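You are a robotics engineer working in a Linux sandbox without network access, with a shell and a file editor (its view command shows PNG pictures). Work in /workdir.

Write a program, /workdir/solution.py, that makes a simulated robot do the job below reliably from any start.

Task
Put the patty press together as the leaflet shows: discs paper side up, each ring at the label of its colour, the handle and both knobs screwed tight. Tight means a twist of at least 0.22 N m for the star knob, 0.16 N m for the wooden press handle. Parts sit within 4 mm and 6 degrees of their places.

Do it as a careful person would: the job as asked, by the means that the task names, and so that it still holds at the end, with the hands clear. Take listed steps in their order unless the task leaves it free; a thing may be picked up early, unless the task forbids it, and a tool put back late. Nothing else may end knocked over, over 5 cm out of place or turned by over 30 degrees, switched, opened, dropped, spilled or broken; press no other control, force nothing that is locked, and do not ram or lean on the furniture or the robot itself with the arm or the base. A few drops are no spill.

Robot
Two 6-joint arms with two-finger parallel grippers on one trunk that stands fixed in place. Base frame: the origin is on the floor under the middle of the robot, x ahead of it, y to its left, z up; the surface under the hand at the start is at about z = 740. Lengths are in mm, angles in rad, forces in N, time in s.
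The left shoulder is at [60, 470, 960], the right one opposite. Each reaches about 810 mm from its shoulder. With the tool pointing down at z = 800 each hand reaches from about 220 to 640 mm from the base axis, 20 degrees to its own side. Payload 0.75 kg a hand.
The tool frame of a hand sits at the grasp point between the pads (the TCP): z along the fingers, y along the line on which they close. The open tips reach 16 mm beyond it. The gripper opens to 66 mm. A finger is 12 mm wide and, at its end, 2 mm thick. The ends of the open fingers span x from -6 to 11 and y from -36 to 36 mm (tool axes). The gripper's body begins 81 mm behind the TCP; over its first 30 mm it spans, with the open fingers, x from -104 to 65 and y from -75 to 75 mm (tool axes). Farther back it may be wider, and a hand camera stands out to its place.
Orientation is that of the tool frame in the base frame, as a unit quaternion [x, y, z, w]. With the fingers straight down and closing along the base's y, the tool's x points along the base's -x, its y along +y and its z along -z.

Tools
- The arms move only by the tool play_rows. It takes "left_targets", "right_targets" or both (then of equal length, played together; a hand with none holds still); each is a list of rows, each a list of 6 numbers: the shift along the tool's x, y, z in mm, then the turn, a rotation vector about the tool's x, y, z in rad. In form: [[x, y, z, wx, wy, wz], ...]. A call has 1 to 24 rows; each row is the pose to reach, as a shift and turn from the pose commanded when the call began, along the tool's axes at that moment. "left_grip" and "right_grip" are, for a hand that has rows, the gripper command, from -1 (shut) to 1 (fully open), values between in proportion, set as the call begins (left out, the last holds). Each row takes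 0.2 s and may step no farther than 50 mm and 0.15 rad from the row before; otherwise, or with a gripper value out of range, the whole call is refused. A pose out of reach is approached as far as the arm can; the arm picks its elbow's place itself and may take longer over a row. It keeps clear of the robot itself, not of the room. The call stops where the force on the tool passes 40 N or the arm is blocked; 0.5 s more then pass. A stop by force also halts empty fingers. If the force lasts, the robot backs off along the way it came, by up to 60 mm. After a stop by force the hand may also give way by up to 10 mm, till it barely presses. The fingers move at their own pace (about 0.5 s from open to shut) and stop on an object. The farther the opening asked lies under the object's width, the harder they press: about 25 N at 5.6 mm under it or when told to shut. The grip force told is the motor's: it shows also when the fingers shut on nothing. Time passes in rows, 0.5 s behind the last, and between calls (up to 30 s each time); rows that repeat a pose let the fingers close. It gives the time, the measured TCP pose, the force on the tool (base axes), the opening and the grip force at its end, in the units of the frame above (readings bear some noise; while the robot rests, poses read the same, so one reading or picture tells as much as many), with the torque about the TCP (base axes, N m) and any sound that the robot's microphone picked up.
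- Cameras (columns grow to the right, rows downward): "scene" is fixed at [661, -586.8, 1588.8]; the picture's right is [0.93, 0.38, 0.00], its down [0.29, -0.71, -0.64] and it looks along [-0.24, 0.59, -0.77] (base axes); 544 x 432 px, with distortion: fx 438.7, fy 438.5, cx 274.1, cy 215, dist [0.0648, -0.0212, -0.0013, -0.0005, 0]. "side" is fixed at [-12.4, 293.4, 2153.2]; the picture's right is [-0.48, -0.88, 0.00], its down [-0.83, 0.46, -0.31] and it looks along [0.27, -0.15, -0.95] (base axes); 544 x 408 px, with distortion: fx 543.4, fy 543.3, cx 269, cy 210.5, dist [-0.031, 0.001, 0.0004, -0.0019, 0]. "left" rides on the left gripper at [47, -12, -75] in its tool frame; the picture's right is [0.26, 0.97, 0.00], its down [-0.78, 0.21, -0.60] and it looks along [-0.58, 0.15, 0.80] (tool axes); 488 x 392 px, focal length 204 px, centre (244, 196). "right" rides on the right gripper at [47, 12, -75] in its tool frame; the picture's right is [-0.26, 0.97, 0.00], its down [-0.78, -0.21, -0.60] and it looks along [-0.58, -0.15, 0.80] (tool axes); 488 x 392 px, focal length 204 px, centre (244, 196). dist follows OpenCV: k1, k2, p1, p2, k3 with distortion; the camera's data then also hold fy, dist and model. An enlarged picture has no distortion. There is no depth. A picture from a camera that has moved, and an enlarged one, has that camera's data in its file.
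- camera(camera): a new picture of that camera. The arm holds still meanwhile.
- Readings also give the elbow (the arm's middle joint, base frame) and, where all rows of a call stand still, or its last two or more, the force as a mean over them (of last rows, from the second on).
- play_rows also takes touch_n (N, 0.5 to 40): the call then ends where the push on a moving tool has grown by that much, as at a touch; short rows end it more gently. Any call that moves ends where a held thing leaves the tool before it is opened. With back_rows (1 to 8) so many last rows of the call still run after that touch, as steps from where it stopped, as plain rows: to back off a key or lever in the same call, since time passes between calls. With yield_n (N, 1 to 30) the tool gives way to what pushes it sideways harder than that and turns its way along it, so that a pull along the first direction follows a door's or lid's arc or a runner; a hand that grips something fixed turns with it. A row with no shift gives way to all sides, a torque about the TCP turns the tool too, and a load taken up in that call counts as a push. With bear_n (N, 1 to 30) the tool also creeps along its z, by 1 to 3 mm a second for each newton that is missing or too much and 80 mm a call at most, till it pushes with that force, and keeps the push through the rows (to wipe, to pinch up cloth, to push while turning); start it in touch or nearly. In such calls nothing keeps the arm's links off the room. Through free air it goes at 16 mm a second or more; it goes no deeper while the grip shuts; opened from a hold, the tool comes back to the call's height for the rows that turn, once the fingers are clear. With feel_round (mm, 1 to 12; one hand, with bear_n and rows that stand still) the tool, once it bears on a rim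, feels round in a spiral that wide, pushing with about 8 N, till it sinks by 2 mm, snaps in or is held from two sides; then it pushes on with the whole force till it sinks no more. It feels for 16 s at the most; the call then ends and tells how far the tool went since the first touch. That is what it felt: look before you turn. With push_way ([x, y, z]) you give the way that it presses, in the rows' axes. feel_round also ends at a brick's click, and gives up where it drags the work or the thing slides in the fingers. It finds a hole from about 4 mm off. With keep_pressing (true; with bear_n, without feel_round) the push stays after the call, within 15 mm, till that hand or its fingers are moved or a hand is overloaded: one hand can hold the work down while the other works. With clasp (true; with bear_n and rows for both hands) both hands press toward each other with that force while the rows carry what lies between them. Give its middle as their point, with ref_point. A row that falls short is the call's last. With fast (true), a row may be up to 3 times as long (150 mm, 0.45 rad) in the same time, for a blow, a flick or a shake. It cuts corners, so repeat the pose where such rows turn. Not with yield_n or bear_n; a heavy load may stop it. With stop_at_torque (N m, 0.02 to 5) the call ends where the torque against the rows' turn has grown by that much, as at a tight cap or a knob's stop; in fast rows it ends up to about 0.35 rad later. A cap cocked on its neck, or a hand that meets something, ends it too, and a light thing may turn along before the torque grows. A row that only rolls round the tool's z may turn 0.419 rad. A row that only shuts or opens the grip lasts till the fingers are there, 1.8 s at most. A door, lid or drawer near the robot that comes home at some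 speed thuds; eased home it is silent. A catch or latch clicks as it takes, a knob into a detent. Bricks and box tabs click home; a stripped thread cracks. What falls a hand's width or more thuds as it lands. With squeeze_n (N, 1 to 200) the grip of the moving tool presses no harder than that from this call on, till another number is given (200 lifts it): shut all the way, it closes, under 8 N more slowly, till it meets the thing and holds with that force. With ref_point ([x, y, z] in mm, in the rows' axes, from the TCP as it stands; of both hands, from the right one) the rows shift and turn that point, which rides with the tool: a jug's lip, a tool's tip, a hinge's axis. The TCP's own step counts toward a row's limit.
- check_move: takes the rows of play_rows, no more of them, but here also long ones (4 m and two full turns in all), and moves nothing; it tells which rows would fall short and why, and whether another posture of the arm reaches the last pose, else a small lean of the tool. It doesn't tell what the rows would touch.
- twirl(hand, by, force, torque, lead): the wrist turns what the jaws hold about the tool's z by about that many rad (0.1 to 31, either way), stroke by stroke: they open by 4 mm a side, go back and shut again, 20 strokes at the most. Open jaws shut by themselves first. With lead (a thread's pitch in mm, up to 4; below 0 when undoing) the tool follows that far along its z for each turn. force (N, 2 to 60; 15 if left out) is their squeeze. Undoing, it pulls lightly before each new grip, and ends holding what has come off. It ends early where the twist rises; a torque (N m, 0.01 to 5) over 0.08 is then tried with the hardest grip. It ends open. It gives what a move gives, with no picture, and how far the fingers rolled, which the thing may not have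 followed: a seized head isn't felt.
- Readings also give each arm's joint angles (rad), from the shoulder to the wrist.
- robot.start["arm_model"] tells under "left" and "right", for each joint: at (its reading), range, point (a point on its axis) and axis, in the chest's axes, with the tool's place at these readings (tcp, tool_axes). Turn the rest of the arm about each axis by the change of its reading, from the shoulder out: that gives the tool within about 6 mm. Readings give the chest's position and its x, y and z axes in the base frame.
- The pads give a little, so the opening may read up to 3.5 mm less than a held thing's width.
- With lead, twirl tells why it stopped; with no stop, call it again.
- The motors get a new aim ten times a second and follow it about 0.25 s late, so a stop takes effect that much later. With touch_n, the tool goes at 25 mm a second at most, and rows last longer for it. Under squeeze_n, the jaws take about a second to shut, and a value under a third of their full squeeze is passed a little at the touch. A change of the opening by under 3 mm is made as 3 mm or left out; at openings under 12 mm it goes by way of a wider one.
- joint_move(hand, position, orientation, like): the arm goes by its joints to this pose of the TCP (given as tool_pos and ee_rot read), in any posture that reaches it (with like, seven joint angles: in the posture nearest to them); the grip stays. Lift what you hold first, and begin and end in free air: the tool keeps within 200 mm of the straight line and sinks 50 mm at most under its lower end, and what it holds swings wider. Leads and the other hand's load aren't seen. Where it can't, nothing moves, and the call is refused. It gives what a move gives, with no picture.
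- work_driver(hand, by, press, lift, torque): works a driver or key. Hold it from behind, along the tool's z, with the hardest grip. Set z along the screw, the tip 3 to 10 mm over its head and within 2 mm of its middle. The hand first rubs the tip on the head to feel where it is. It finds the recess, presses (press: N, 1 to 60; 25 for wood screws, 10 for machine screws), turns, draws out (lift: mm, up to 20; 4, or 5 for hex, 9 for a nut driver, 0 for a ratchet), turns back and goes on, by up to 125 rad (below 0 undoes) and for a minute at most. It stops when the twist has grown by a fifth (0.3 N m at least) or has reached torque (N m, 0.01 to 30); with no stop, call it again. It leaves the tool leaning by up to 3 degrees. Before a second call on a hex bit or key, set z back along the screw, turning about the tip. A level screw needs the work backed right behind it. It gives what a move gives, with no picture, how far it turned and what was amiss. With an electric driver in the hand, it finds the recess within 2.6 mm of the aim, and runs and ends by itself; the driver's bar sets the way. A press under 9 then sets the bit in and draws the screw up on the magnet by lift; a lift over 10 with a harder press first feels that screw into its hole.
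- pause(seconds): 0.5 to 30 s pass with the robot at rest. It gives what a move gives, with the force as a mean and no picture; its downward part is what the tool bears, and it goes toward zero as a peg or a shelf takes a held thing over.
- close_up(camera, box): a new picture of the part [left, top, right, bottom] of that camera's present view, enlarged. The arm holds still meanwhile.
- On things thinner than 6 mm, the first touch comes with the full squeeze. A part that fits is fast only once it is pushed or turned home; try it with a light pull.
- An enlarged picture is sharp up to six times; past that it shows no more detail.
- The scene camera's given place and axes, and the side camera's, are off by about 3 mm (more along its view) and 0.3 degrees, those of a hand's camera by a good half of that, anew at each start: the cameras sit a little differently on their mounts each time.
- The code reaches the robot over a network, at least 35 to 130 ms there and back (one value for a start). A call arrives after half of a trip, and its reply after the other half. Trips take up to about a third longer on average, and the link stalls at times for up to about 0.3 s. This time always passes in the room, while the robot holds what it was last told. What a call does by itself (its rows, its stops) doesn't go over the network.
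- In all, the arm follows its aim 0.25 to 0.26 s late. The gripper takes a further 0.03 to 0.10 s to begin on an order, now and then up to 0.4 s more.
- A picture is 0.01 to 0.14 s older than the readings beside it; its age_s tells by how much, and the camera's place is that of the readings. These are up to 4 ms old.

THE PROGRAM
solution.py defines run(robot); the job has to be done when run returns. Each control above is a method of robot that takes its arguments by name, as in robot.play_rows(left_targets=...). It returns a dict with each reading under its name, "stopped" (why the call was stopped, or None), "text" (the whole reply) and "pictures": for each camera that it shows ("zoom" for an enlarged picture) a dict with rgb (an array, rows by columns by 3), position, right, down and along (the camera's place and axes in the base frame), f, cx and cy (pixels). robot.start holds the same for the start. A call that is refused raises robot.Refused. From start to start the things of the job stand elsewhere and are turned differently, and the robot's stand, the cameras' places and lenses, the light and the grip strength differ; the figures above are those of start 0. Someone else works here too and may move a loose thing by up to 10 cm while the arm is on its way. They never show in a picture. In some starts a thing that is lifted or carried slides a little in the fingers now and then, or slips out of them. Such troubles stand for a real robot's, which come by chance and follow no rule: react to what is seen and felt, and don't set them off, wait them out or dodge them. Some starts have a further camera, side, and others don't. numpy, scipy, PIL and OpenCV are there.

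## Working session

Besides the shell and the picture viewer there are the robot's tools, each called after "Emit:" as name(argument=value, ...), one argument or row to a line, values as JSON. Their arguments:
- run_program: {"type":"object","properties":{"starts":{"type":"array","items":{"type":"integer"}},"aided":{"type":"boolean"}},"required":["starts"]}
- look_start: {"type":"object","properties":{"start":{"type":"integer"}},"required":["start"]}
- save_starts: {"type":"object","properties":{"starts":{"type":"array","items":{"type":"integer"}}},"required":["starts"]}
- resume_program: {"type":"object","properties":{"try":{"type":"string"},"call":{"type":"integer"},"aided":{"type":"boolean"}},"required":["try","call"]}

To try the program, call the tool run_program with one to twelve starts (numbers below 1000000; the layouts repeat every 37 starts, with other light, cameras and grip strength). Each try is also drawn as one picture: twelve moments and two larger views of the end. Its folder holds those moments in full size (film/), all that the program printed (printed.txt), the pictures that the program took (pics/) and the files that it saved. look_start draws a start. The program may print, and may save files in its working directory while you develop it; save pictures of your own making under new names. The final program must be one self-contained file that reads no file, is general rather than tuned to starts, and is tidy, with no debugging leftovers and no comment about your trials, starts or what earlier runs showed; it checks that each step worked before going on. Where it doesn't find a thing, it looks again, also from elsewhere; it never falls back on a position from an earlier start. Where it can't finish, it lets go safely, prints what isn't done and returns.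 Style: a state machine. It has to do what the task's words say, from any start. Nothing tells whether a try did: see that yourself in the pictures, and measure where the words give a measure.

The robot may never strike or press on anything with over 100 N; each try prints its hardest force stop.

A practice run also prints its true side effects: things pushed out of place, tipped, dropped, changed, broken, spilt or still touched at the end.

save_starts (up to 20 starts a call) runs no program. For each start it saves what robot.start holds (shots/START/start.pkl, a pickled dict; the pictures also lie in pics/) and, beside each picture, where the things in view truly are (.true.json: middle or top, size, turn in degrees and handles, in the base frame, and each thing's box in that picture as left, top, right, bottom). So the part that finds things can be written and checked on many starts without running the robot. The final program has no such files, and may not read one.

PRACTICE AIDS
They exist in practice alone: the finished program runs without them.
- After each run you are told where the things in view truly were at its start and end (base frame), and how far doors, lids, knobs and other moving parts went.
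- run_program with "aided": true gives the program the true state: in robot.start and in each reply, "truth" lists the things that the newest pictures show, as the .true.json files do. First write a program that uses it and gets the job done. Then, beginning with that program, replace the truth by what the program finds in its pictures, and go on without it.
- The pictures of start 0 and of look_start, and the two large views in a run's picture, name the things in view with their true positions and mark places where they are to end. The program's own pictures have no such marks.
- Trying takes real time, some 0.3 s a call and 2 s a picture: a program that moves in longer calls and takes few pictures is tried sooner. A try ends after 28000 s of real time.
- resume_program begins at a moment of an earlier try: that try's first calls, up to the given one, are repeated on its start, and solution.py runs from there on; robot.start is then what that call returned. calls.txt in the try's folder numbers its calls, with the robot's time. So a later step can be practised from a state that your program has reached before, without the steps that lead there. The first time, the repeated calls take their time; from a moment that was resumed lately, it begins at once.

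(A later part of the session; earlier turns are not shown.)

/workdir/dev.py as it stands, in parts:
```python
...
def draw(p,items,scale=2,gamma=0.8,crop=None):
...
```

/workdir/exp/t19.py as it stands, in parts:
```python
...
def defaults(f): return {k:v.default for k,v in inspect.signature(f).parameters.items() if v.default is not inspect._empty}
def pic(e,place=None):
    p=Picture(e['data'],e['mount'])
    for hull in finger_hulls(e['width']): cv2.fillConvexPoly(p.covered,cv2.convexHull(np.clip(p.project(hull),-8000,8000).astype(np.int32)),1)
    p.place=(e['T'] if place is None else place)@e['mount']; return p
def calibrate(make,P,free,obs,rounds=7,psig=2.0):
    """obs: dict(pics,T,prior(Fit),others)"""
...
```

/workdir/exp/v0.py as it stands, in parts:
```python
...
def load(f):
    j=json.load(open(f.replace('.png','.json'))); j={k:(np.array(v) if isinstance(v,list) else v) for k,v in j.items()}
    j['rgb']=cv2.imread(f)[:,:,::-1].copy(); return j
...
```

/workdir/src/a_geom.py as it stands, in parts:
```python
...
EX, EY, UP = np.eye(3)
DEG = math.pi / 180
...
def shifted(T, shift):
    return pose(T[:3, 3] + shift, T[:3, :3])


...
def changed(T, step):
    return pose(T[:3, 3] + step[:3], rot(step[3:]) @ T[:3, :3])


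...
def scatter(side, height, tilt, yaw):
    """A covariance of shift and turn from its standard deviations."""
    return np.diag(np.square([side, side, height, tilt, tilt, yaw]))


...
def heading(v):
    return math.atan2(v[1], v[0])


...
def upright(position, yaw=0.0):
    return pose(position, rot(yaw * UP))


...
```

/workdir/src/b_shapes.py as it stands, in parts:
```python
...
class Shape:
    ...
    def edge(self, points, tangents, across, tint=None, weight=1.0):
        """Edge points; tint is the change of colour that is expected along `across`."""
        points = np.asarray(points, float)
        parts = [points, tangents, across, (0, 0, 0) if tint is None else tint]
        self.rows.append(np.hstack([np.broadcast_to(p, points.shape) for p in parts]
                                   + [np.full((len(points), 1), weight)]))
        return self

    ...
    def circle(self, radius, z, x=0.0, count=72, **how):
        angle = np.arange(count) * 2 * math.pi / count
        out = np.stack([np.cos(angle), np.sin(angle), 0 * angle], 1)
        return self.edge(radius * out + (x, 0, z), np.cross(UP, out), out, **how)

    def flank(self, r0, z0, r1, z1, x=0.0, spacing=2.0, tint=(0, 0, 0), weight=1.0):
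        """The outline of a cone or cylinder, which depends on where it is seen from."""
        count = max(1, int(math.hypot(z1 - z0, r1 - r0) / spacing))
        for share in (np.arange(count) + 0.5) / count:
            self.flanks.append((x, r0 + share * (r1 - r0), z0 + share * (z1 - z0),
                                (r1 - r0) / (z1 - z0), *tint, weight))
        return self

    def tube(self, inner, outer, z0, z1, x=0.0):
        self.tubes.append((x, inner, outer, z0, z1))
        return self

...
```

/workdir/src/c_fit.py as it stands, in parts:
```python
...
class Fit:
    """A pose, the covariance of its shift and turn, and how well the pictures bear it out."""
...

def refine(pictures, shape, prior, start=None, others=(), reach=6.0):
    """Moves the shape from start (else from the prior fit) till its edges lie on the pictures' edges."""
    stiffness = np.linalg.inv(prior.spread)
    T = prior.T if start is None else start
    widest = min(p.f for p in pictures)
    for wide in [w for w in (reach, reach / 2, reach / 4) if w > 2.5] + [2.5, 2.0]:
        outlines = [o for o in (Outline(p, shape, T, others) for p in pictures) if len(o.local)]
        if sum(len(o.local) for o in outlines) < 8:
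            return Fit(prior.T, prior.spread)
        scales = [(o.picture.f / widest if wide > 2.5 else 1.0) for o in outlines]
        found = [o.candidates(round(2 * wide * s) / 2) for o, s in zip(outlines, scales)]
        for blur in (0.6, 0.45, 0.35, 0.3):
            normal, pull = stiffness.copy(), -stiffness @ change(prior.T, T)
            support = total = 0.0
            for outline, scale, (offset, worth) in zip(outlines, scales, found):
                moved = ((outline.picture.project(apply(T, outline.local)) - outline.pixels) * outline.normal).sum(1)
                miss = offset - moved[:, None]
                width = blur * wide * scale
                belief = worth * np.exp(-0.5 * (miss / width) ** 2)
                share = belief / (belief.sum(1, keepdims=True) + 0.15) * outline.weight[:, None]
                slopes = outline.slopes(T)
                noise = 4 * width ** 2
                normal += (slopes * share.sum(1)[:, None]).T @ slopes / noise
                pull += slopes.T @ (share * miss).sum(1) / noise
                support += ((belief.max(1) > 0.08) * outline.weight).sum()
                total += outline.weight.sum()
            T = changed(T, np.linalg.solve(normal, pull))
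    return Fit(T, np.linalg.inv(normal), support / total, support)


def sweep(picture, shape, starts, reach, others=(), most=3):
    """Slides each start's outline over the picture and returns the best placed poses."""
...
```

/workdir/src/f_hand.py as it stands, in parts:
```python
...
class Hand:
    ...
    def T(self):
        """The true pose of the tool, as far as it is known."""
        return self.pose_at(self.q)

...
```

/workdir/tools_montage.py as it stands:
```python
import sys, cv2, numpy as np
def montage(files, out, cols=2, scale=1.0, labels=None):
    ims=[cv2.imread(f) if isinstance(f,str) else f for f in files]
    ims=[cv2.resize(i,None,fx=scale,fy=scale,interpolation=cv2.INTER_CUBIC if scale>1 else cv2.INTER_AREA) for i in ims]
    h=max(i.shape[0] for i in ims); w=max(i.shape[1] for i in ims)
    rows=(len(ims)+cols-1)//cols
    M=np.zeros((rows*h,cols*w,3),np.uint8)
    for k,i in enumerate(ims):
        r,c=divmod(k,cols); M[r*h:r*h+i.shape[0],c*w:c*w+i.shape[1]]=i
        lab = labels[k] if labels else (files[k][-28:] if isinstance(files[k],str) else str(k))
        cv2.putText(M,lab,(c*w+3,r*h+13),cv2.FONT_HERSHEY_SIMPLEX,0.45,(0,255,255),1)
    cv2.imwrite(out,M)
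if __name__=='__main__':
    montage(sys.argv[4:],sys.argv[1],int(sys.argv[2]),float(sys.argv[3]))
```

```bash
cd /workdir; cat exp/lib2.py exp/lib3.py exp/e7.py exp/e8.py exp/e9.py; cat exp/t19.py exp/t20.py exp/show.py dev.py
```

```text
import pickle,time
np.set_printoptions(precision=2, suppress=True, linewidth=200)
LOG=[];MOVES=[]
class Spy:
    def __init__(s,robot): s.robot=robot; s.start=robot.start; s.Refused=robot.Refused; s.truth=robot.start.get('truth'); s.hands={}; s.tag=''
    def __getattr__(s,name):
        f=getattr(s.robot,name)
        def call(**kw):
            r=f(**kw)
            if name in('camera','close_up'):
                s.truth=r.get('truth'); h=s.hands.get(kw['camera'])
                LOG.append(dict(tag=s.tag,cam=kw['camera'],data=list(r['pictures'].values())[0],truth=s.truth,**(dict(T=h.T,q=h.q,mount=h.mount,width=h.width,base=h.calibration.base) if h else {})))
            elif r.get('stopped'): print('STOP',name,r['stopped'])
            return r
        return call
_send=Hand.send
def send(s,commands,width=None,**o):
    c0,q0=s.command,s.q; r=_send(s,commands,width,**o); MOVES.append(dict(side=s.side,c0=c0,q0=q0,commands=np.array(commands),q=s.q,raw=s.link.angles(s.reply[s.side+'_joint angles']),pos=s.reply[s.side+'_tool_pos'],F=s.force,M=s.torque,tag=s.robot.tag,ok=r,width=s.width)); return r
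Hand.send=send
def save(): pickle.dump(LOG,open('log.pkl','wb')); pickle.dump(MOVES,open('moves.pkl','wb'))
SH=dict(base=base_shape(),disc=disc_shape(),ring=ring_shape(),follower=follower_shape(),sleeve=sleeve_shape(),spring=spring_shape(),knob=knob_shape(),handle=handle_shape(),bar=bar_shape())
def setup(robot):
    robot=Spy(robot); cal=Calibration(); L,R=Hand(robot,'left',cal),Hand(robot,'right',cal); robot.hands=dict(left=L,right=R)
    b=[t for t in robot.truth if 'base' in t['name']][0]
    cal.put_base(upright(b['centre'],b['yaw']*DEG)@pose((0,8,0)),1,.01)
    return robot,cal,L,R
def radial(h,p): return heading(np.array(p,float)-h.link.shoulder)
def park(h): h.glide(shifted(h.T,max(0,950-h.T[2,3])*UP)); h.sweep_to(pose((300,380 if h.side=='left' else -380,1000),pointing(0)))
def search(pics,S,prior,others=(),starts=None,reach=20):
    c=sweep(pics[0],S,starts or [prior.T],reach*pics[0].f/204,others)
    return max([refine(pics,S,prior,T,others,reach=8) for T in c]+[refine(pics,S,prior,None,others)],key=lambda f:f.count)
def see_base(h,others=(),first=False,pics=None):
    cal=h.calibration; pics=h.placed(pics or [h.look()]); prior=cal.expect(h,cal.base,scatter(.01,.2,.001,.0001),True); eye=pics[0].place
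    if first: f=search(pics,SH['base'],prior,others,[turned(prior.T,a*DEG*eye[:3,2],eye[:3,3]) for a in (-5,-2.5,0,2.5,5)],28)
    else: f=refine(pics,SH['base'],prior,None,others)
    if f.support>.45: cal.learn(h,prior,f,True)
    print('   base sup %.2f n %d'%(f.support,f.count),'innov',change(prior.T,f.T)*[1,1,1,57,57,57]); return f
def calibrate(h):
    c=h.calibration.base[:3,3]; g=1 if h.side=='left' else -1
    for k,(d,dy,lean) in enumerate((((-90,110,170),0,5),((-140,60,150),.5,20),((-30,130,160),-.5,10))):
        p=c+np.array(d)*(1,g,1); h.sweep_to(pose(p,pointing(radial(h,c)+dy*g,lean*DEG)))
        if k==0: print('mount',h.find_mount(),h.mount[:3,3])
        see_base(h,first=k<2)
def around(T,r,H): return apply(T,[(x,y,z) for x in(-r,r) for y in(-r,r) for z in(0,H)])
def see_part(h,kind,T,r,H,side=4,starts=None,own=None):
    pics=h.placed([h.look_at(around(inv(h.T)@T,r+2*side,H))]); cal=h.calibration
    prior=cal.expect(h,T,scatter(side,.5,.004,.3) if own is None else own); f=search(pics,SH[kind],prior,(),starts,12)
    W=cal.learn(h,prior,f); print('   see',kind,'sup %.2f'%f.support,W[:3,3],'was',T[:3,3]); return W
def truth_of(robot,name,near):
    c=[t for t in robot.truth if name in t['name']]
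    return min(c,key=lambda t:norm(np.array(t['centre'])-near)) if c else None
def show(h,tag=''): print(tag,'T',h.T[:3,3],'F',h.force,'M',h.torque,'w',h.width,h.squeeze)
def tell(robot,name,near):
    t=truth_of(robot,name,near); print('   truth',t and (t['centre'],t['foot_top_z'],t['tilt'],t['yaw']))
def pick(h,kind,p,r,H,tip,opening=66,yaw=None,lean=0,squeeze=200,name=None):
    robot=h.robot; robot.tag='pick '+kind
    T=upright((p[0],p[1],740)); yaw=radial(h,p) if yaw is None else yaw; R=pointing(yaw,lean); pad=np.array([3,0,12.])
    G=lambda T,up:pose(T[:3,3]+(tip+4+up)*UP-R@pad,R)
    h.glide(shifted(h.T,max(0,900-h.T[2,3])*UP)); h.sweep_to(G(T,150),width=opening); h.glide(G(T,H+12-tip))
    h.look(); t=truth_of(robot,name or kind,p)
    if norm(np.array(t['centre'][:2])-p[:2])>8: return pick(h,kind,np.array(t['centre']),r,H,tip,opening,None,lean,squeeze,name)
    T=see_part(h,kind,T,r,H,starts=[T@upright((0,0,0),a*DEG) for a in range(0,60,10)] if kind=='knob' else None); tell(robot,kind,p)
    if kind=='knob':
        k=heading(T[:,0]); yaw+=wrap(6*(k-yaw))/6; R=pointing(yaw,lean)
    h.glide(G(T,H+4-tip),step=4); print('   trim',h.trim(pad,T[:3,3])); h.glide(G(T,0),step=5); print('   at',(h.T-G(T,0))[:3,3])
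    h.grip(0,squeeze_n=squeeze); h.grip(0); show(h,'   gripped')
    held=inv(h.T)@T; h.glide(shifted(h.pose_at(h.goal),30*UP),step=10)
    return in_hand(h,kind,held,r,H)
def in_hand(h,kind,held,r,H):
    pic=h.look_at(around(held,r+3,H)); f=search([pic],SH[kind],Fit(held,scatter(1.5,1,.02,.05)),reach=5)
    print('   in hand sup %.2f'%f.support,f.T[:3,3],change(held,f.T)*[1,1,1,57,57,57],'est',(h.T@f.T)[:3,3]); tell(h.robot,kind,h.T[:3,3]); return f.T
def hover(h,kind,held,x,z,off=(0,0),yaw=None):
    cal=h.calibration; h.robot.tag='place '+kind
    tgt=lambda:apply(cal.base,(x,0,z))+(*off,0)
    yaw=radial(h,tgt()) if yaw is None else yaw
    R=h.T[:3,:3]; R=rot(swing((R@held[:3,:3])[:,2],UP))@R; R=rot(wrap(yaw-heading(R[:,1])+math.pi/2)*UP)@R
    G=lambda up:pose(tgt()+up*UP-R@held[:3,3],R)
    h.glide(shifted(h.T,max(0,930-h.T[2,3])*UP)); h.sweep_to(pose((*G(0)[:2,3],max(930,G(40)[2,3])),R)); h.glide(G(25))
    see_base(h,[(SH[kind],h.T@held,1.5)]); h.glide(G(5),step=4); see_base(h,[(SH[kind],h.T@held,1.5)])
    print('   trim',h.trim(held[:3,3],tgt()),'est',(h.T@held)[:3,3],'tgt',tgt()); h.look(); tell(h.robot,kind,tgt())
def down(h,held,dz,n):
    for k in range(n):
        h.glide(shifted(h.pose_at(h.goal),-dz*UP),step=3); print('   down',apply(inv(h.calibration.base),(h.T@held)[:3,3]),'F',h.force)
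def leave(h,kind,w=66):
    h.grip(w); h.glide(shifted(h.T,45*UP),step=10); h.look(); tell(h.robot,kind,h.T[:3,3])
def stroke(h,held,angle,parts,pitch=1.5,**o):
    for k in range(parts):
        G=h.pose_at(h.goal); c=(G@held)[:3,3]; n=max(1,math.ceil(abs(angle/parts)/.12))
        ok=h.follow([h.angles_for(shifted(turned(G,angle/parts*(i+1)/n*UP,c),pitch*angle/parts*(i+1)/n/6.283*UP)) for i in range(n)],**o)
        print('    q6 %.2f lag6 %.0f'%(h.q[5],(h.command-h.q)[5]*1000),'z %.1f'%(h.T@held)[2,3],'F',h.force,'M',h.torque,h.width,h.reply.get('sounds') or h.reply.get('sound') or '')
        if not ok: return False
    return True
def run(robot):
    robot,cal,L,R=setup(robot); T0=list(robot.truth)
    def where(n,k=0): return np.array([t for t in T0 if n in t['name']][k]['centre'])
    try:
        park(L); calibrate(R)
        held=pick(R,'knob',where('knob'),19,24,9); hover(R,'knob',held,137,103,yaw=radial(R,apply(cal.base,(137,0,0)))+1.0); down(R,held,3.5,4); print(list(R.reply))
        for k in range(22):
            print('stroke',k); G=R.pose_at(R.goal)
            stroke(R,held,-2.094,2,stop_at_torque=.8); 
            if 'ound' in R.reply['text']: print(R.reply['text'][-300:])
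            z=(R.T@held)[2,3]; R.grip(50); R.look(); tell(robot,'knob',R.T[:3,3])
            G=shifted(G,(z-G[2,3]+(G[2,3]-(G@held)[2,3]))*UP); R.glide(G); R.grip(0); R.glide(shifted(G,-3*UP))
    finally: save()
def run(robot):
    robot,cal,L,R=setup(robot); robot.tag='survey'
    try:
        for h,g in ((R,-1),(L,1)): h.sweep_to(pose((310,480*g,1020),pointing(0)))
        robot.camera(camera='scene')
        for h,g in ((L,1),(R,-1)):
            for k,(x,y,z,yaw,lean) in enumerate(((400,480,960,0,-25),(440,250,960,-20,-20),(400,60,960,-40,-10),(370,-60,980,-45,15),(530,300,980,-15,5))):
                h.sweep_to(pose((x,y*g,z),pointing(yaw*g*DEG,lean*DEG)))
                if k==0: print(h.find_mount())
                print(k,h.link.slack(h.q)); h.look()
            c=cal.base[:3,3]
            for k,(d,dy,lean) in enumerate((((-110,110,190),0,15),((-140,60,150),.5,25))):
                p=c+np.array(d)*(1,g,1); T=pose(p,pointing(radial(h,c)+dy*g,lean*DEG))
                if h.link.slack(h.angles_for(T))>0: h.sweep_to(T); see_base(h,first=True)
            h.sweep_to(pose((310,480*g,1020),pointing(0)))
    finally: save(); pickle.dump((cal.x,robot.start['truth']),open('cal.pkl','wb'))
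def views(h,name,p,r,H):
    robot=h.robot; p=np.array([*p,740.]); T=upright(p)
    for yaw,lean,up,back in ((0,-20,60,10),(-.7,0,45,0),(.7,0,45,0),(0,25,25,25),(.5,42,18,45),(-.5,42,18,45)):
        y=radial(h,p)+yaw; G=pose(p+(H+up)*UP-back*level(y),pointing(y,lean*DEG))
        if h.link.slack(h.angles_for(G))<0: continue
        h.sweep_to(shifted(G,50*UP)); h.glide(G); robot.tag=name; h.look_at(around(inv(h.T)@T,r+3,H)); h.glide(shifted(G,50*UP))
    h.glide(shifted(h.T,60*UP))
def run(robot):
    robot,cal,L,R=setup(robot)
    try:
        park(R); calibrate(L); views(L,'follower',(515,260),25,36); views(L,'disc',(338,406),25,9); park(L)
        calibrate(R); views(R,'spring',(274,-159),10,30); views(R,'handle',(445,-268),28,36); views(R,'sleeve',(382,-221),11,46)
    finally: save()
from calib import *
import inspect,time
def defaults(f): return {k:v.default for k,v in inspect.signature(f).parameters.items() if v.default is not inspect._empty}
def pic(e,place=None):
    p=Picture(e['data'],e['mount'])
    for hull in finger_hulls(e['width']): cv2.fillConvexPoly(p.covered,cv2.convexHull(np.clip(p.project(hull),-8000,8000).astype(np.int32)),1)
    p.place=(e['T'] if place is None else place)@e['mount']; return p
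def calibrate(make,P,free,obs,rounds=7,psig=2.0):
    """obs: dict(pics,T,prior(Fit),others)"""
    P=dict(P);P0=dict(P);n=len(free)
    for it in range(rounds):
        N=np.eye(n)/psig**2; g=np.array([(P0[k]-P[k])/psig**2 for k in free]); S=make(**P)
        alt=[]
        for name in free:
            sg=1; S2=make(**{**P,name:P[name]+1e-4})
            if len(S2.edges(np.array([500.,300,300])))!=len(S.edges(np.array([500.,300,300]))): sg=-1; S2=make(**{**P,name:P[name]-1e-4})
            alt.append((sg,S2))
        for o in obs:
            f=refine(o['pics'],S,o['prior'],o['T'],o.get('others',()),reach=o.get('reach',5) if it<2 else 3); o['T']=f.T; o['fit']=f
            A=[];b=[];w=[]
            for p in o['pics']:
                ol=Outline(p,S,f.T,o.get('others',()))
                if len(ol.local)<3: continue
                eye=apply(inv(f.T),p.place[:3,3]); rows=S.edges(eye); idx=np.array([np.argmin(norm(rows[:,:3]-l,axis=1)) for l in ol.local])
                wide=[6,4,3,2,2,2,2,2,2,2][it]; off,wo=ol.candidates(wide); bel=wo*np.exp(-.5*(off/(wide*.45))**2); k=bel.argmax(1)
                J=[]
                for sg,S2 in alt:
                    r2=S2.edges(eye); J.append(sg*((p.project(apply(f.T,r2[idx,:3]))-ol.pixels)*ol.normal).sum(1)/1e-4 if len(r2)==len(rows) else 0*ol.weight)
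                A.append(np.c_[np.array(J).T,ol.slopes(f.T)]); b.append(off[np.arange(len(k)),k]); w.append(bel.max(1)/(bel.max(1)+.15))
            if not A: continue
            A=np.vstack(A);b=np.concatenate(b);w=np.concatenate(w); H=(A*w[:,None]).T@A; h=A.T@(w*b); K=np.linalg.inv(o['prior'].spread); H[n:,n:]+=K; h[n:]-=K@change(o['prior'].T,f.T)
            G=H[:n,n:]@np.linalg.inv(H[n:,n:]); N+=H[:n,:n]-G@H[n:,:n]; g+=h[:n]-G@h[n:]
        for k,v in zip(free,np.linalg.solve(N,g)): P[k]+=v
    print({k:f'{P[k]:.2f}±{s:.2f}' for k,s in zip(free,np.sqrt(np.diag(np.linalg.inv(N))))},'support',[round(float(o['fit'].support),2) for o in obs][:14])
    return P
if __name__=='__main__':
    L=pickle.load(open('runs/008_start0/log.pkl','rb'))
    print([(i,e['tag'],int(e['data']['f'])) for i,e in enumerate(L)])
    LG=pickle.load(open('runs/006_start0/log.pkl','rb'))
    E={'left':pose((.5,-1.5,-3),rot(np.array([.9,-.3,-3.2])*DEG)),'right':pose((2,-1.5,0),rot(np.array([1.5,1.4,-.8])*DEG))}
    MT={'left':inv(pose((-2.39,.65,2.98),rot(np.array([.01,.03,.21])*DEG)))@camera_mount('left'),'right':inv(pose((-1.06,-1.22,2.04),rot(np.array([.05,.04,.1])*DEG)))@camera_mount('right')}
    out=[]
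    for name,mk,at,free in (('follower',follower_shape,(515,260),['h','r','top','ch','foot','h2']),('spring',spring_shape,(507,-224),['R','r','F']),('knob',knob_shape,(317,-226),['R','a','top','ta','h1','h0'])):
        obs=[]; es=[e for e in LG if e['tag']==name]
        for w,z in zip(es[::2],es[1::2]):
            pics=[pic(dict(data=e['data'],mount=MT[w['side']],width=66,T=w['read']@E[w['side']])) for e in (w,z)]
            S=mk(); T=upright((*at,740)); starts=[T]; prior=Fit(T,scatter(5,2,.012,3))
            if name=='knob': starts=[upright((*at,740),a*DEG) for a in range(0,60,10)]
            c=sweep(pics[1],S,starts,70,most=5)
            f=max([refine(pics[1:],S,prior,T,reach=14) for T in c],key=lambda f:f.support)
            obs.append(dict(pics=pics[1:],T=f.T,prior=prior,reach=8))
        print(name); P=calibrate(mk,defaults(mk),free,obs)
        out+=[draw(o['pics'][0],[(mk(**P),o['T'])],1,.6) for o in obs]
    montage(out,'tmp/m.png',3,0.9)
from t19 import *
L=pickle.load(open('runs/013_start0/log.pkl','rb'))
def follower(R=25.0,h=8.0,r=12.0,H=36.0,top=11.0,ch=1.5,foot=1.0,h2=11.0):
    return (Shape().tube(0,R-.3,foot,min(h,7.5)).tube(0,r,0,H-ch).tube(0,top,0,H).flank(r,h2,r,H-ch).flank(R,foot,R,h)
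        .circle(R,h).circle(R,foot).circle(r,h2,count=36).circle(top,H,count=36).circle(r,H-ch,count=36))
def spring(R=9.3,r=6.6,H=29.0,pitch=6.0,w=1.0):
    s=Shape().tube(r+.6,R-.6,0,H-pitch)
    a=-np.arange(24*4.5)*15*DEG; out=np.stack([np.cos(a),np.sin(a),0*a],1); z=(H+a*pitch/2/np.pi)[:,None]*UP; t=np.cross(UP,out)
    s.edge((R*out+z-w*UP)[:24],t[:24],out[:24]).edge((r*out+z-w*UP)[:24],t[:24],out[:24])
    s.flank(R-.2,1,R-.2,H-4,weight=.6).circle(R-.2,1.3,count=24,weight=.6)
    return s
def handle(r0=13.2,r1=13.2,z1=16.4,r2=17.2,z2=26.4,r3=18.2,z3=36.6,r4=16.3,z4=44.7,r5=9.0,z5=49.0,b=4.5):
    return handle_shape(r0,r1,z1,r2,z2,r3,z3,r4,z4,r5,z5).circle(b,0,count=16)
out=[]
for name,mk,at,free in (('follower',follower,(515,260),['h','r','top','ch','foot','h2']),('handle',handle,(445,-268),['r0','r1','z1','r2','z2','r3','z3','r4','z4','r5','z5','b']),('disc',disc_shape,(338,406),['paper','ch']),('sleeve',sleeve_shape,(382,-221),['top','m','r','ch'])):
    obs=[]; es=[e for e in L if e['tag']==name and e['data']['f']>400]
    for e in es:
        pics=[pic(e)]; S=mk(); T=upright((*at,740)); starts=[T]; prior=Fit(T,scatter(3,.7,.006,3))
        if name=='handle':
            starts=[pose((*at,755),rot(a*DEG*UP)@rot(82*DEG*EY))@pose((0,0,-25)) for a in range(0,360,10)]
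        c=sweep(pics[0],S,starts,40,most=6)
        f=max([refine(pics,S,prior if name!='handle' else Fit(T,scatter(3,3,.1,.1)),T,reach=12) for T in c],key=lambda f:f.support)
        if name=='handle': prior=Fit(f.T,scatter(3,3,.1,.1)); print(f.T[:3,3],f.T[:3,2],f.support)
        obs.append(dict(pics=pics,T=f.T,prior=prior,reach=8))
    if name=='handle':
        T=obs[0]['T']; T=shifted(T,np.median([o['T'][:3,3] for o in obs],0)-T[:3,3])
        for o in obs: o['prior']=Fit(T,scatter(.7,.7,.05,.05))
    print(name); P=calibrate(mk,defaults(mk),free,obs,psig=1.5)
    for o in obs: print('   ',o['T'][:3,3],o['T'][:3,2])
    if name in('follower','handle'): out+=[draw(o['pics'][0],[(mk(**P),o['T'])],1,.6) for o in obs[-4:]]
montage(out,'tmp/m.png',4,0.8)
print([t for e in L for t in e['truth'] if 'handle' in t['name']][:1])
from dev import *
L=pickle.load(open(sys.argv[1]+'/log.pkl','rb')); idx=eval(sys.argv[2]); cols=int(sys.argv[3]) if len(sys.argv)>3 else 4; sc=float(sys.argv[4]) if len(sys.argv)>4 else .8
if callable(idx): idx=[i for i,e in enumerate(L) if idx(e)]
idx=[i for i in idx if i<len(L)]
montage([(255*(L[i]['data']['rgb']/255.)**.75).astype(np.uint8)[:,:,::-1] for i in idx],'tmp/m.png',cols,sc,['%d %s'%(i,L[i]['tag']) for i in idx])
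"""development helpers: loads the sources into one namespace"""
import glob, json, pickle, sys, os
for _f in sorted(glob.glob('/workdir/src/[a-y]_*.py')): exec(compile(open(_f).read(),_f,'exec'))
from tools_montage import montage
np.set_printoptions(precision=2, suppress=True, linewidth=200)
def loadpic(f):
    j=json.load(open(f.replace('.png','.json'))); j['rgb']=cv2.imread(f)[:,:,::-1].copy(); return j
def draw(p,items,scale=2,gamma=0.8,crop=None):
    im=(255*(p.rgb/255.)**gamma).astype(np.uint8)[:,:,::-1].copy()
    im=cv2.resize(im,None,fx=scale,fy=scale,interpolation=cv2.INTER_CUBIC)
    cs,_=cv2.findContours(p.covered,cv2.RETR_LIST,cv2.CHAIN_APPROX_SIMPLE)
    cv2.polylines(im,[((c+.5)*scale).astype(np.int32) for c in cs],True,(255,0,255),1)
    allp=[]
    for it in items:
        o=Outline(p,it[0],it[1],it[2] if len(it)>2 else ())
        if not len(o.local): continue
        off,w=o.candidates(2.0); ok=(w*np.exp(-.5*(off/.6)**2)).max(1)>0.08
        for u,g in zip(o.pixels,ok): cv2.circle(im,tuple(((u+.5)*scale*16-8).astype(int)),14,(0,255,0) if g else (0,0,255),-1,cv2.LINE_AA,4)
        allp.append(o.pixels)
    if crop and allp:
        c=(np.vstack(allp).mean(0)*scale).astype(int); c=np.clip(c,crop//2,np.array(im.shape[1::-1])-crop//2)
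        im=im[c[1]-crop//2:c[1]+crop//2,c[0]-crop//2:c[0]+crop//2].copy()
    return im
def tool_of(r,h): return pose(r[h+'_tool_pos'],Rotation.from_quat(r[h+'_ee_rot']).as_matrix())
```

View /workdir/start0/pics/000_scene.png

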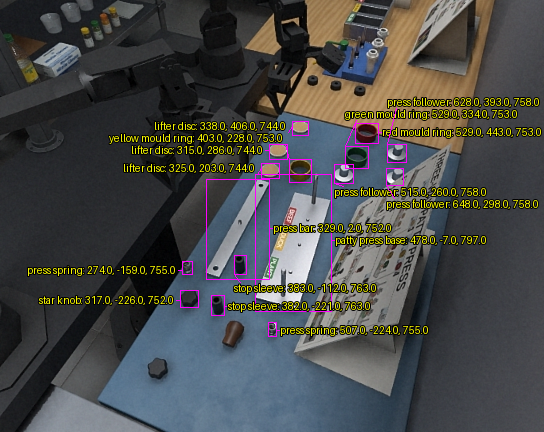

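View /workdir/start0/pics/000_side.png

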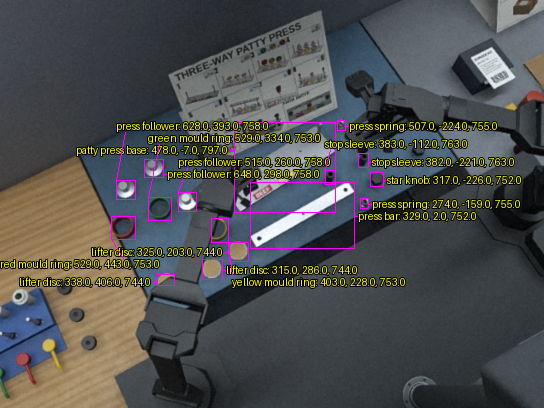

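```bash
cd /workdir; ./py exp/show.py runs/013_start0 "lambda e:e['tag'] in('follower','spring') and e['data']['f']>400" 4 0.7; ./py -c "
from dev import *
L=pickle.load(open('runs/013_start0/log.pkl','rb'))
for i,e in enumerate(L): print(i,e['tag'],e['cam'],int(e['data']['f']),e['T'][:3,3])
for t in L[0]['truth']: print(t)
" | cut -c1-260
```

```text
0  left 398 [397.07 102.64 925.66]
1  left 204 [397.07 102.64 925.66]
2  left 204 [345.41  53.21 904.  ]
3  left 204 [457.7  123.94 914.14]
4 follower left 803 [507.51 265.2  836.23]
5 follower left 571 [514.63 262.19 820.57]
6 follower left 579 [513.89 261.85 821.11]
7 follower left 677 [491.65 271.9  800.38]
8 follower left 695 [470.13 254.24 795.97]
9 follower left 706 [489.16 296.32 794.5 ]
10 disc left 919 [327.16 405.38 808.62]
11 disc left 585 [336.9  403.83 795.12]
12 disc left 592 [337.65 403.02 793.74]
13 disc right 398 [ 394.48 -114.06  924.61]
14 disc right 204 [ 394.48 -114.06  924.61]
15 disc right 204 [345.36 -66.83 904.07]
16 disc right 204 [ 456.38 -136.13  914.55]
17 spring right 1126 [ 269.17 -167.07  830.32]
18 spring right 1131 [ 274.45 -158.4   817.21]
19 spring right 1126 [ 275.09 -156.13  815.58]
20 handle right 714 [ 435.88 -271.3   837.12]
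21 handle right 537 [ 444.11 -267.8   820.58]
22 handle right 516 [ 445.28 -267.19  821.29]
23 handle right 640 [ 421.95 -304.77  794.28]
24 handle right 650 [ 401.06 -262.54  796.34]
25 sleeve right 1126 [ 374.66 -226.61  846.18]
26 sleeve right 964 [ 383.34 -220.91  831.63]
27 sleeve right 939 [ 381.01 -222.03  831.99]
28 sleeve right 803 [ 363.34 -262.35  803.78]
29 sleeve right 824 [ 336.62 -229.26  804.89]
{'name': 'patty press base', 'centre': [478.0, -7.0, 797.0], 'size': [320.0, 96.0, 114.0], 'yaw': -85.0, 'tilt': 0, 'foot_top_z': [740.0, 854.0]}
{'name': 'lifter disc', 'centre': [325.0, 203.0, 744.0], 'size': [50.0, 50.0, 9.0], 'yaw': -91.0, 'tilt': 0, 'foot_top_z': [740.0, 749.0]}
{'name': 'red mould ring', 'centre': [529.0, 443.0, 753.0], 'size': [59.0, 59.0, 26.0], 'yaw': 151.0, 'tilt': 0, 'foot_top_z': [740.0, 766.0]}
{'name': 'press follower', 'centre': [515.0, 260.0, 758.0], 'size': [50.0, 50.0, 36.0], 'yaw': 180.0, 'tilt': 0, 'foot_top_z': [740.0, 776.0]}
{'name': 'lifter disc', 'centre': [315.0, 286.0, 744.0], 'size': [50.0, 50.0, 9.0], 'yaw': 29.0, 'tilt': 0, 'foot_top_z': [740.0, 749.0]}
{'name': 'yellow mould ring', 'centre': [403.0, 228.0, 753.0], 'size': [59.0, 59.0, 26.0], 'yaw': 83.0, 'tilt': 0, 'foot_top_z': [740.0, 766.0]}
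{'name': 'press follower', 'centre': [648.0, 298.0, 758.0], 'size': [50.0, 50.0, 36.0], 'yaw': -125.0, 'tilt': 0, 'foot_top_z': [740.0, 776.0]}
{'name': 'lifter disc', 'centre': [338.0, 406.0, 744.0], 'size': [50.0, 50.0, 9.0], 'yaw': 63.0, 'tilt': 0, 'foot_top_z': [740.0, 749.0]}
{'name': 'green mould ring', 'centre': [529.0, 334.0, 753.0], 'size': [59.0, 59.0, 26.0], 'yaw': -94.0, 'tilt': 0, 'foot_top_z': [740.0, 766.0]}
{'name': 'press follower', 'centre': [628.0, 393.0, 758.0], 'size': [50.0, 50.0, 36.0], 'yaw': 13.0, 'tilt': 0, 'foot_top_z': [740.0, 776.0]}
{'name': 'press bar', 'centre': [329.0, 2.0, 752.0], 'size': [310.0, 34.0, 24.0], 'yaw': -89.0, 'tilt': 0, 'foot_top_z': [740.0, 764.0]}
{'name': 'stop sleeve', 'centre': [382.0, -221.0, 763.0], 'size': [22.0, 22.0, 46.0], 'yaw': -53.0, 'tilt': 0, 'foot_top_z': [740.0, 786.0]}
{'name': 'press spring', 'centre': [507.0, -224.0, 755.0], 'size': [19.0, 18.0, 30.0], 'yaw': 157.0, 'tilt': 0, 'foot_top_z': [740.0, 770.0]}
{'name': 'stop sleeve', 'centre': [383.0, -112.0, 763.0], 'size': [22.0, 22.0, 46.0], 'yaw': 24.0, 'tilt': 0, 'foot_top_z': [740.0, 786.0]}
{'name': 'press spring', 'centre': [274.0, -159.0, 755.0], 'size': [19.0, 18.0, 30.0], 'yaw': 51.0, 'tilt': 0, 'foot_top_z': [740.0, 770.0]}
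{'name': 'star knob', 'centre': [317.0, -226.0, 752.0], 'size': [38.0, 33.0, 24.0], 'yaw': -45.0, 'tilt': 0, 'foot_top_z': [740.0, 764.0]}
```

View /workdir/tmp/m.png

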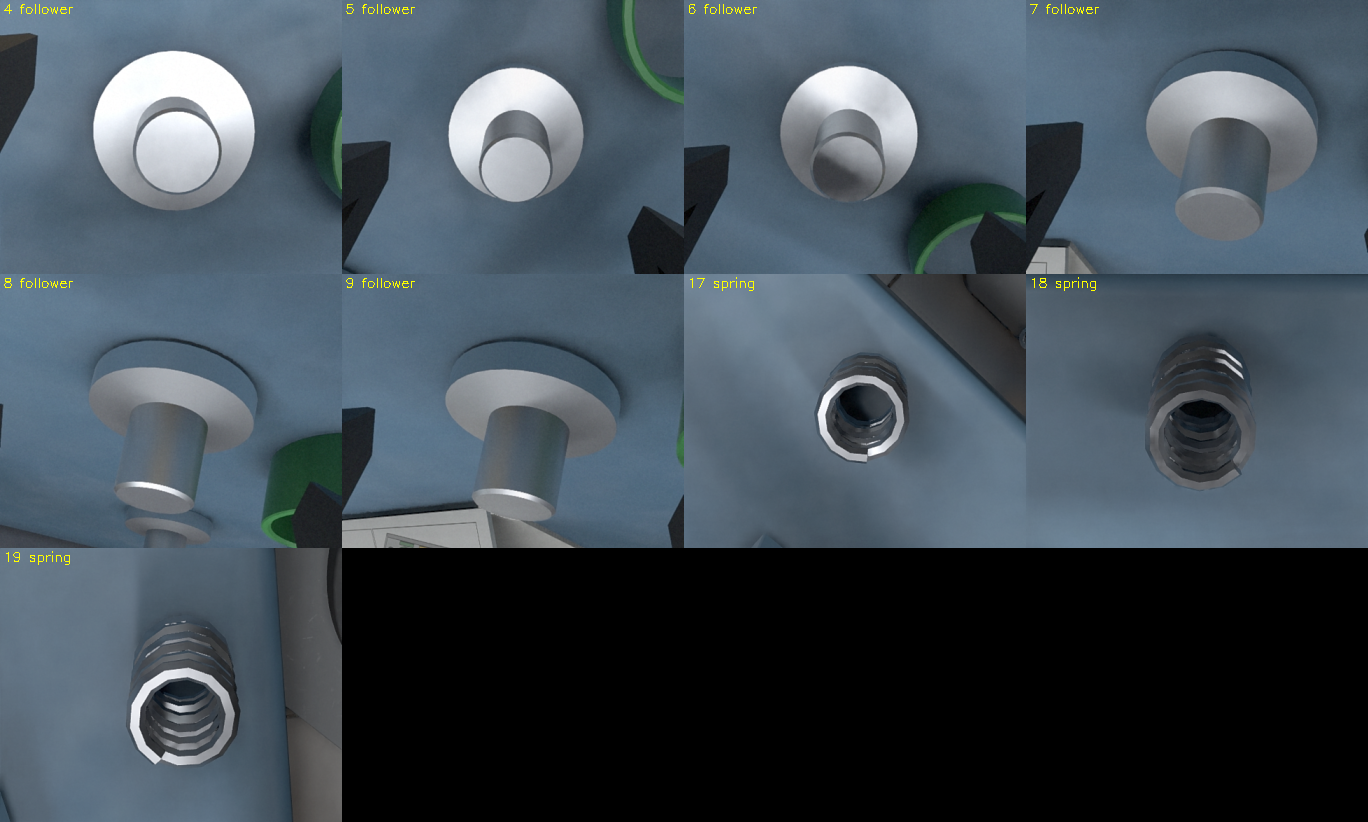

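```bash
cd /workdir; cat > exp/t21.py <<'E'
from t19 import *
L=pickle.load(open('runs/013_start0/log.pkl','rb'))
def follower(R=25.0,h=8.0,r=12.0,H=36.0,top=11.0,ch=1.2,foot=1.0,h2=10.0):
    return (Shape().tube(0,R-.3,foot,min(h,7.5)).tube(0,r,0,H-ch).tube(0,top,0,H).flank(r,h2,r,H-ch).flank(R,foot,R,h)
        .circle(R,h).circle(R,foot).circle(r,h2,count=36).circle(top,H,count=36).circle(r,H-ch,count=36))
out=[]
for name,mk,at,free in (('follower',follower,(515,260),['h','r','top','ch','foot','h2']),('disc',disc_shape,(338,406),['paper','ch'])):
    obs=[]; es=[e for e in L if e['tag']==name and e['data']['f']>400]
    for e in es:
        pics=[pic(e)]; S=mk(); T=upright((*at,740)); prior=Fit(T,scatter(5,4,.03,3))
        c=sweep(pics[0],S,[shifted(T,k*UP) for k in (-6,-3,0,3,6)],60,most=8)
        f=max([refine(pics,S,prior,T,reach=12) for T in c],key=lambda f:f.support)
        obs.append(dict(pics=pics,T=f.T,prior=prior,reach=8))
    print(name); P=calibrate(mk,defaults(mk),free,obs,psig=1.5)
    for o in obs: print('   ',o['T'][:3,3],o['T'][:3,2]*57)
    out+=[draw(o['pics'][0],[(mk(**P),o['T'])],1,.6) for o in obs]
montage(out,'tmp/m.png',3,0.9)
E
./py exp/t21.py; grep -n "base sup\|mount" runs/013_start0/printed.txt
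```

```text
follower
{'h': '8.78±0.06', 'r': '11.82±0.02', 'top': '10.98±0.03', 'ch': '1.29±0.07', 'foot': '1.17±0.08', 'h2': '10.86±0.09'} support [0.11, 0.72, 0.0, 0.93, 0.09, 0.53]
    [516.01 259.29 739.77] [-0.81  0.37 56.99]
    [516.29 259.88 741.18] [ 0.44  0.06 57.  ]
    [515. 260. 740.] [ 0. -0. 57.]
    [516.09 261.45 742.94] [-0.08 -0.23 57.  ]
    [511.28 261.6  735.86] [ 0.61 -0.04 57.  ]
    [516.64 261.83 742.07] [-2.19  1.85 56.93]
disc
{'paper': '23.67±0.04', 'ch': '1.63±0.16'} support [0.29, 0.31, 0.32]
    [337.94 405.97 740.38] [ 0.52  0.24 57.  ]
    [338.37 406.13 740.81] [-0.59 -0.39 57.  ]
    [338.   405.92 739.9 ] [-0.1  -0.9  56.99]
1:mount True [ 49.36 -12.72 -77.9 ]
2:   base sup 0.98 n 444 innov [-3.11  1.45 -3.89  1.24 -0.53 -2.77]
3:   base sup 0.93 n 274 innov [-0.3   0.47  0.21  0.13 -0.28 -0.09]
4:   base sup 0.98 n 530 innov [ 0.21 -0.66  1.37 -0.13  0.07 -0.11]
5:mount True [ 48.07  13.2  -76.94]
6:   base sup 0.99 n 376 innov [-2.44  5.94  3.74  1.76  0.73 -0.37]
7:   base sup 0.99 n 319 innov [-1.23  0.85  0.75  0.07 -0.17  0.29]
8:   base sup 0.98 n 527 innov [ 1.33  0.19 -0.06  0.17 -0.03  0.13]
```

View /workdir/tmp/m.png

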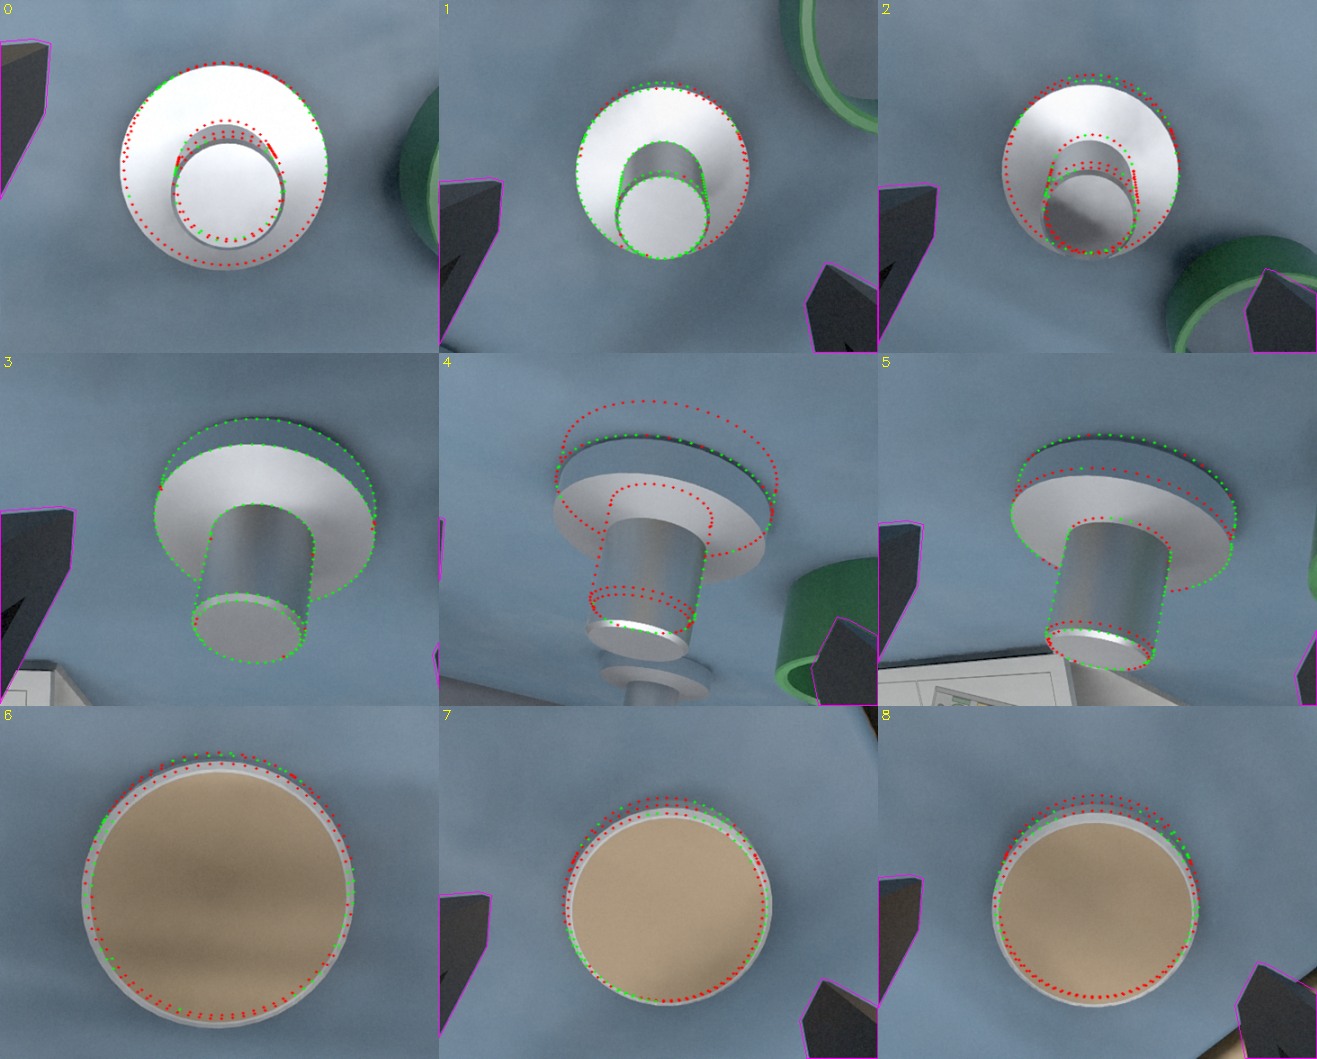

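```bash
cd /workdir; python3 - <<'E'
s=open('src/c_fit.py').read()
s=s.replace("T = changed(T, np.linalg.solve(normal, pull))","T = changed(T, np.linalg.solve(normal + DAMPING, pull))")
s=s.replace("def refine(","DAMPING = np.diag([0, 0, 0, 1500, 1500, 1500])\n\n\ndef refine(")
open('src/c_fit.py','w').write(s)
E
./py exp/t21.py
```

```text
follower
{'h': '8.94±0.05', 'r': '11.87±0.01', 'top': '10.91±0.02', 'ch': '1.05±0.04', 'foot': '1.19±0.06', 'h2': '10.97±0.06'} support [0.93, 0.9, 0.91, 0.93, 0.97, 0.97]
    [516.15 258.8  743.6 ] [ 0.14  0.34 57.  ]
    [516.08 260.42 743.  ] [ 0.05  0.17 57.  ]
    [515.87 259.68 742.97] [ 0.06  0.2  57.  ]
    [516.03 261.49 742.99] [-0.18 -0.22 57.  ]
    [515.01 262.66 741.79] [ 0.2  -0.39 57.  ]
    [516.25 262.24 742.43] [-0.26 -0.25 57.  ]
disc
{'paper': '23.25±0.02', 'ch': '1.31±0.08'} support [0.96, 0.95, 0.97]
    [338.92 405.53 742.63] [ 0.06  0.29 57.  ]
    [338.87 406.67 742.55] [ 0.12  0.08 57.  ]
    [339.24 406.43 742.49] [ 0.03  0.17 57.  ]
```

View /workdir/tmp/m.png

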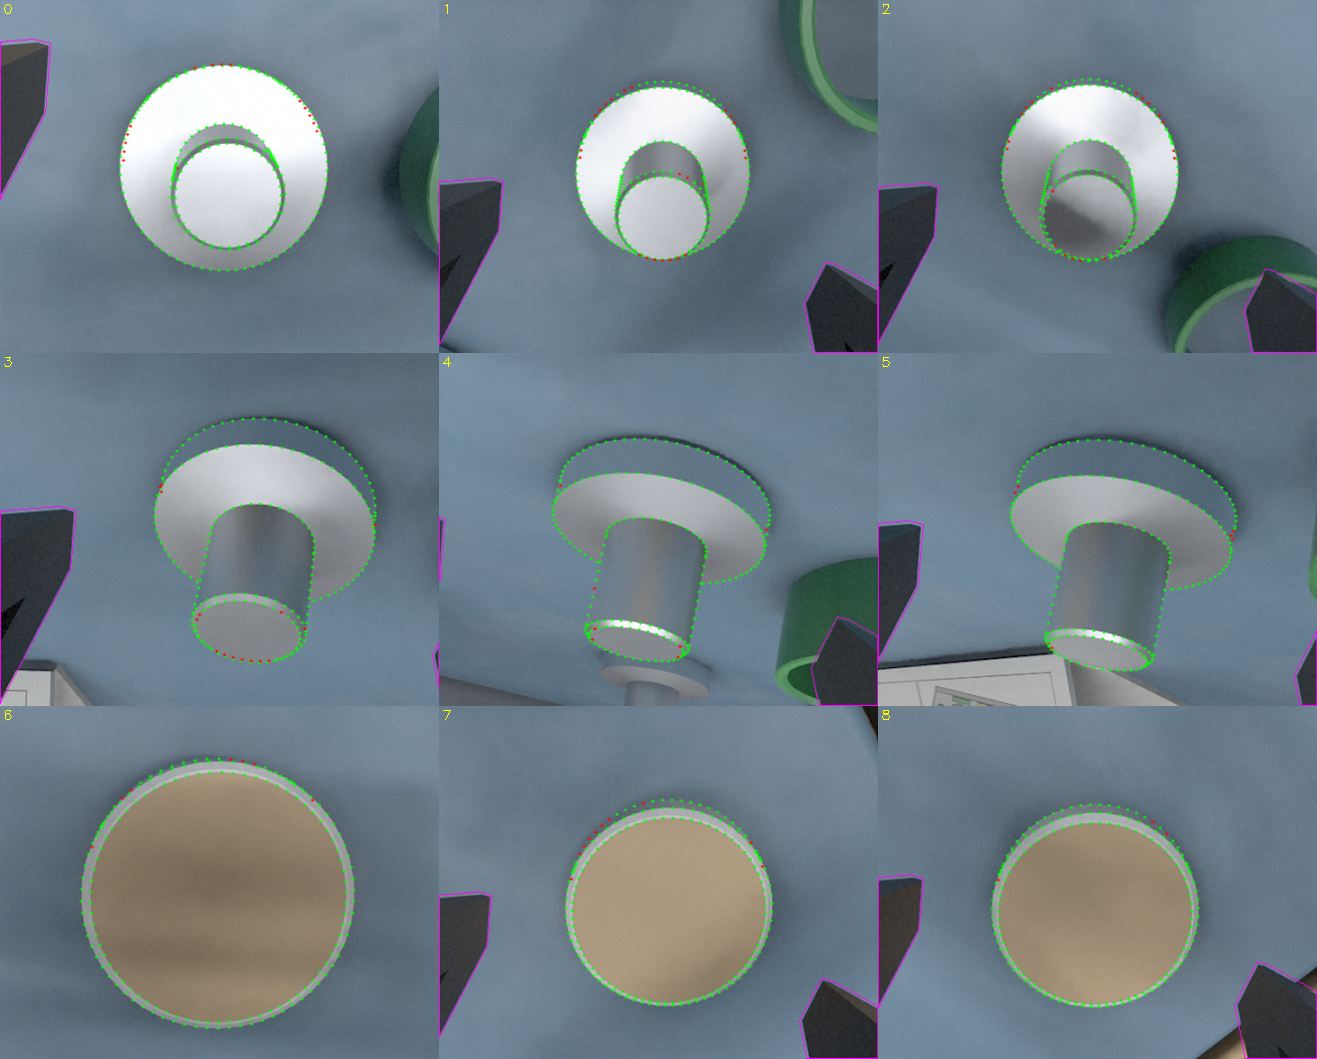

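```bash
cd /workdir; cat > exp/t22.py <<'E'
from t19 import *
L=pickle.load(open('runs/013_start0/log.pkl','rb'))
def spring(R=9.0,r=6.6,H=29.0,pitch=5.0,Ro=9.2):
    s=Shape().tube(r+.6,R-.6,0,H-pitch-1)
    a=-(np.arange(36)+.5)*10*DEG; out=np.stack([np.cos(a),np.sin(a),0*a],1); z=(H+a*pitch/2/np.pi)[:,None]*UP; t=np.cross(UP,out)
    s.edge((R*out+z),t,out).edge((r*out+z),t,out)
    s.flank(Ro,1,Ro,H-4,weight=.6).circle(Ro,1.3,count=24,weight=.6)
    return s
out=[]
obs=[]; es=[e for e in L if e['tag']=='spring' and e['data']['f']>400]
for e in es:
    pics=[pic(e)]; S=spring(); T=upright((274,-159,740)); 
    st=[upright((274,-159,740),a*DEG) for a in range(0,360,30)]
    fs=[]
    for s in st:
        c=sweep(pics[0],S,[s],40,most=2); fs+=[refine(pics,S,Fit(s,scatter(3,2,.008,.3)),T,reach=8) for T in c]
    f=max(fs,key=lambda f:f.support); print([(round(float(f.support),2),round(heading(f.T[:,0])/DEG)) for f in fs[::2]])
    obs.append(dict(pics=pics,T=f.T,prior=Fit(upright((274,-159,740),heading(f.T[:,0])),scatter(3,2,.008,.3)),reach=8))
P=calibrate(spring,defaults(spring),['R','r','H','pitch','Ro'],obs,psig=1.0)
for o in obs: print('   ',o['T'][:3,3],o['T'][:3,2]*57,heading(o['T'][:,0])/DEG)
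out+=[draw(o['pics'][0],[(spring(**P),o['T'])],2,.6,crop=520) for o in obs]
montage(out,'tmp/m.png',3,0.9)
E
./py exp/t22.py
```

```text
[(0.7, 0), (0.67, 30), (0.61, 60), (0.64, 90), (0.68, 120), (0.67, 150), (0.69, -180), (0.73, -150), (0.69, -120), (0.73, -90), (0.74, -60), (0.68, -30)]
[(0.51, 0), (0.53, 30), (0.47, 60), (0.5, 90), (0.52, 120), (0.53, 150), (0.63, -180), (0.65, -150), (0.52, -120), (0.54, -90), (0.58, -60), (0.52, -30)]
[(0.56, 0), (0.62, 30), (0.55, 60), (0.5, 90), (0.54, 120), (0.54, 150), (0.58, -180), (0.56, -150), (0.57, -120), (0.52, -90), (0.58, -60), (0.59, -30)]
{'R': '9.41±0.07', 'r': '6.82±0.05', 'H': '29.24±0.41', 'pitch': '6.01±0.22', 'Ro': '9.28±0.07'} support [0.8, 0.64, 0.68]
    [ 273.34 -158.55  739.78] [ 0.06 -0.13 57.  ] -59.9651227927268
    [ 274.04 -158.48  739.98] [ 0.13 -0.38 57.  ] -149.93198459920188
    [ 273.29 -157.86  740.94] [ 0.36  0.15 57.  ] 30.08222898879658
```

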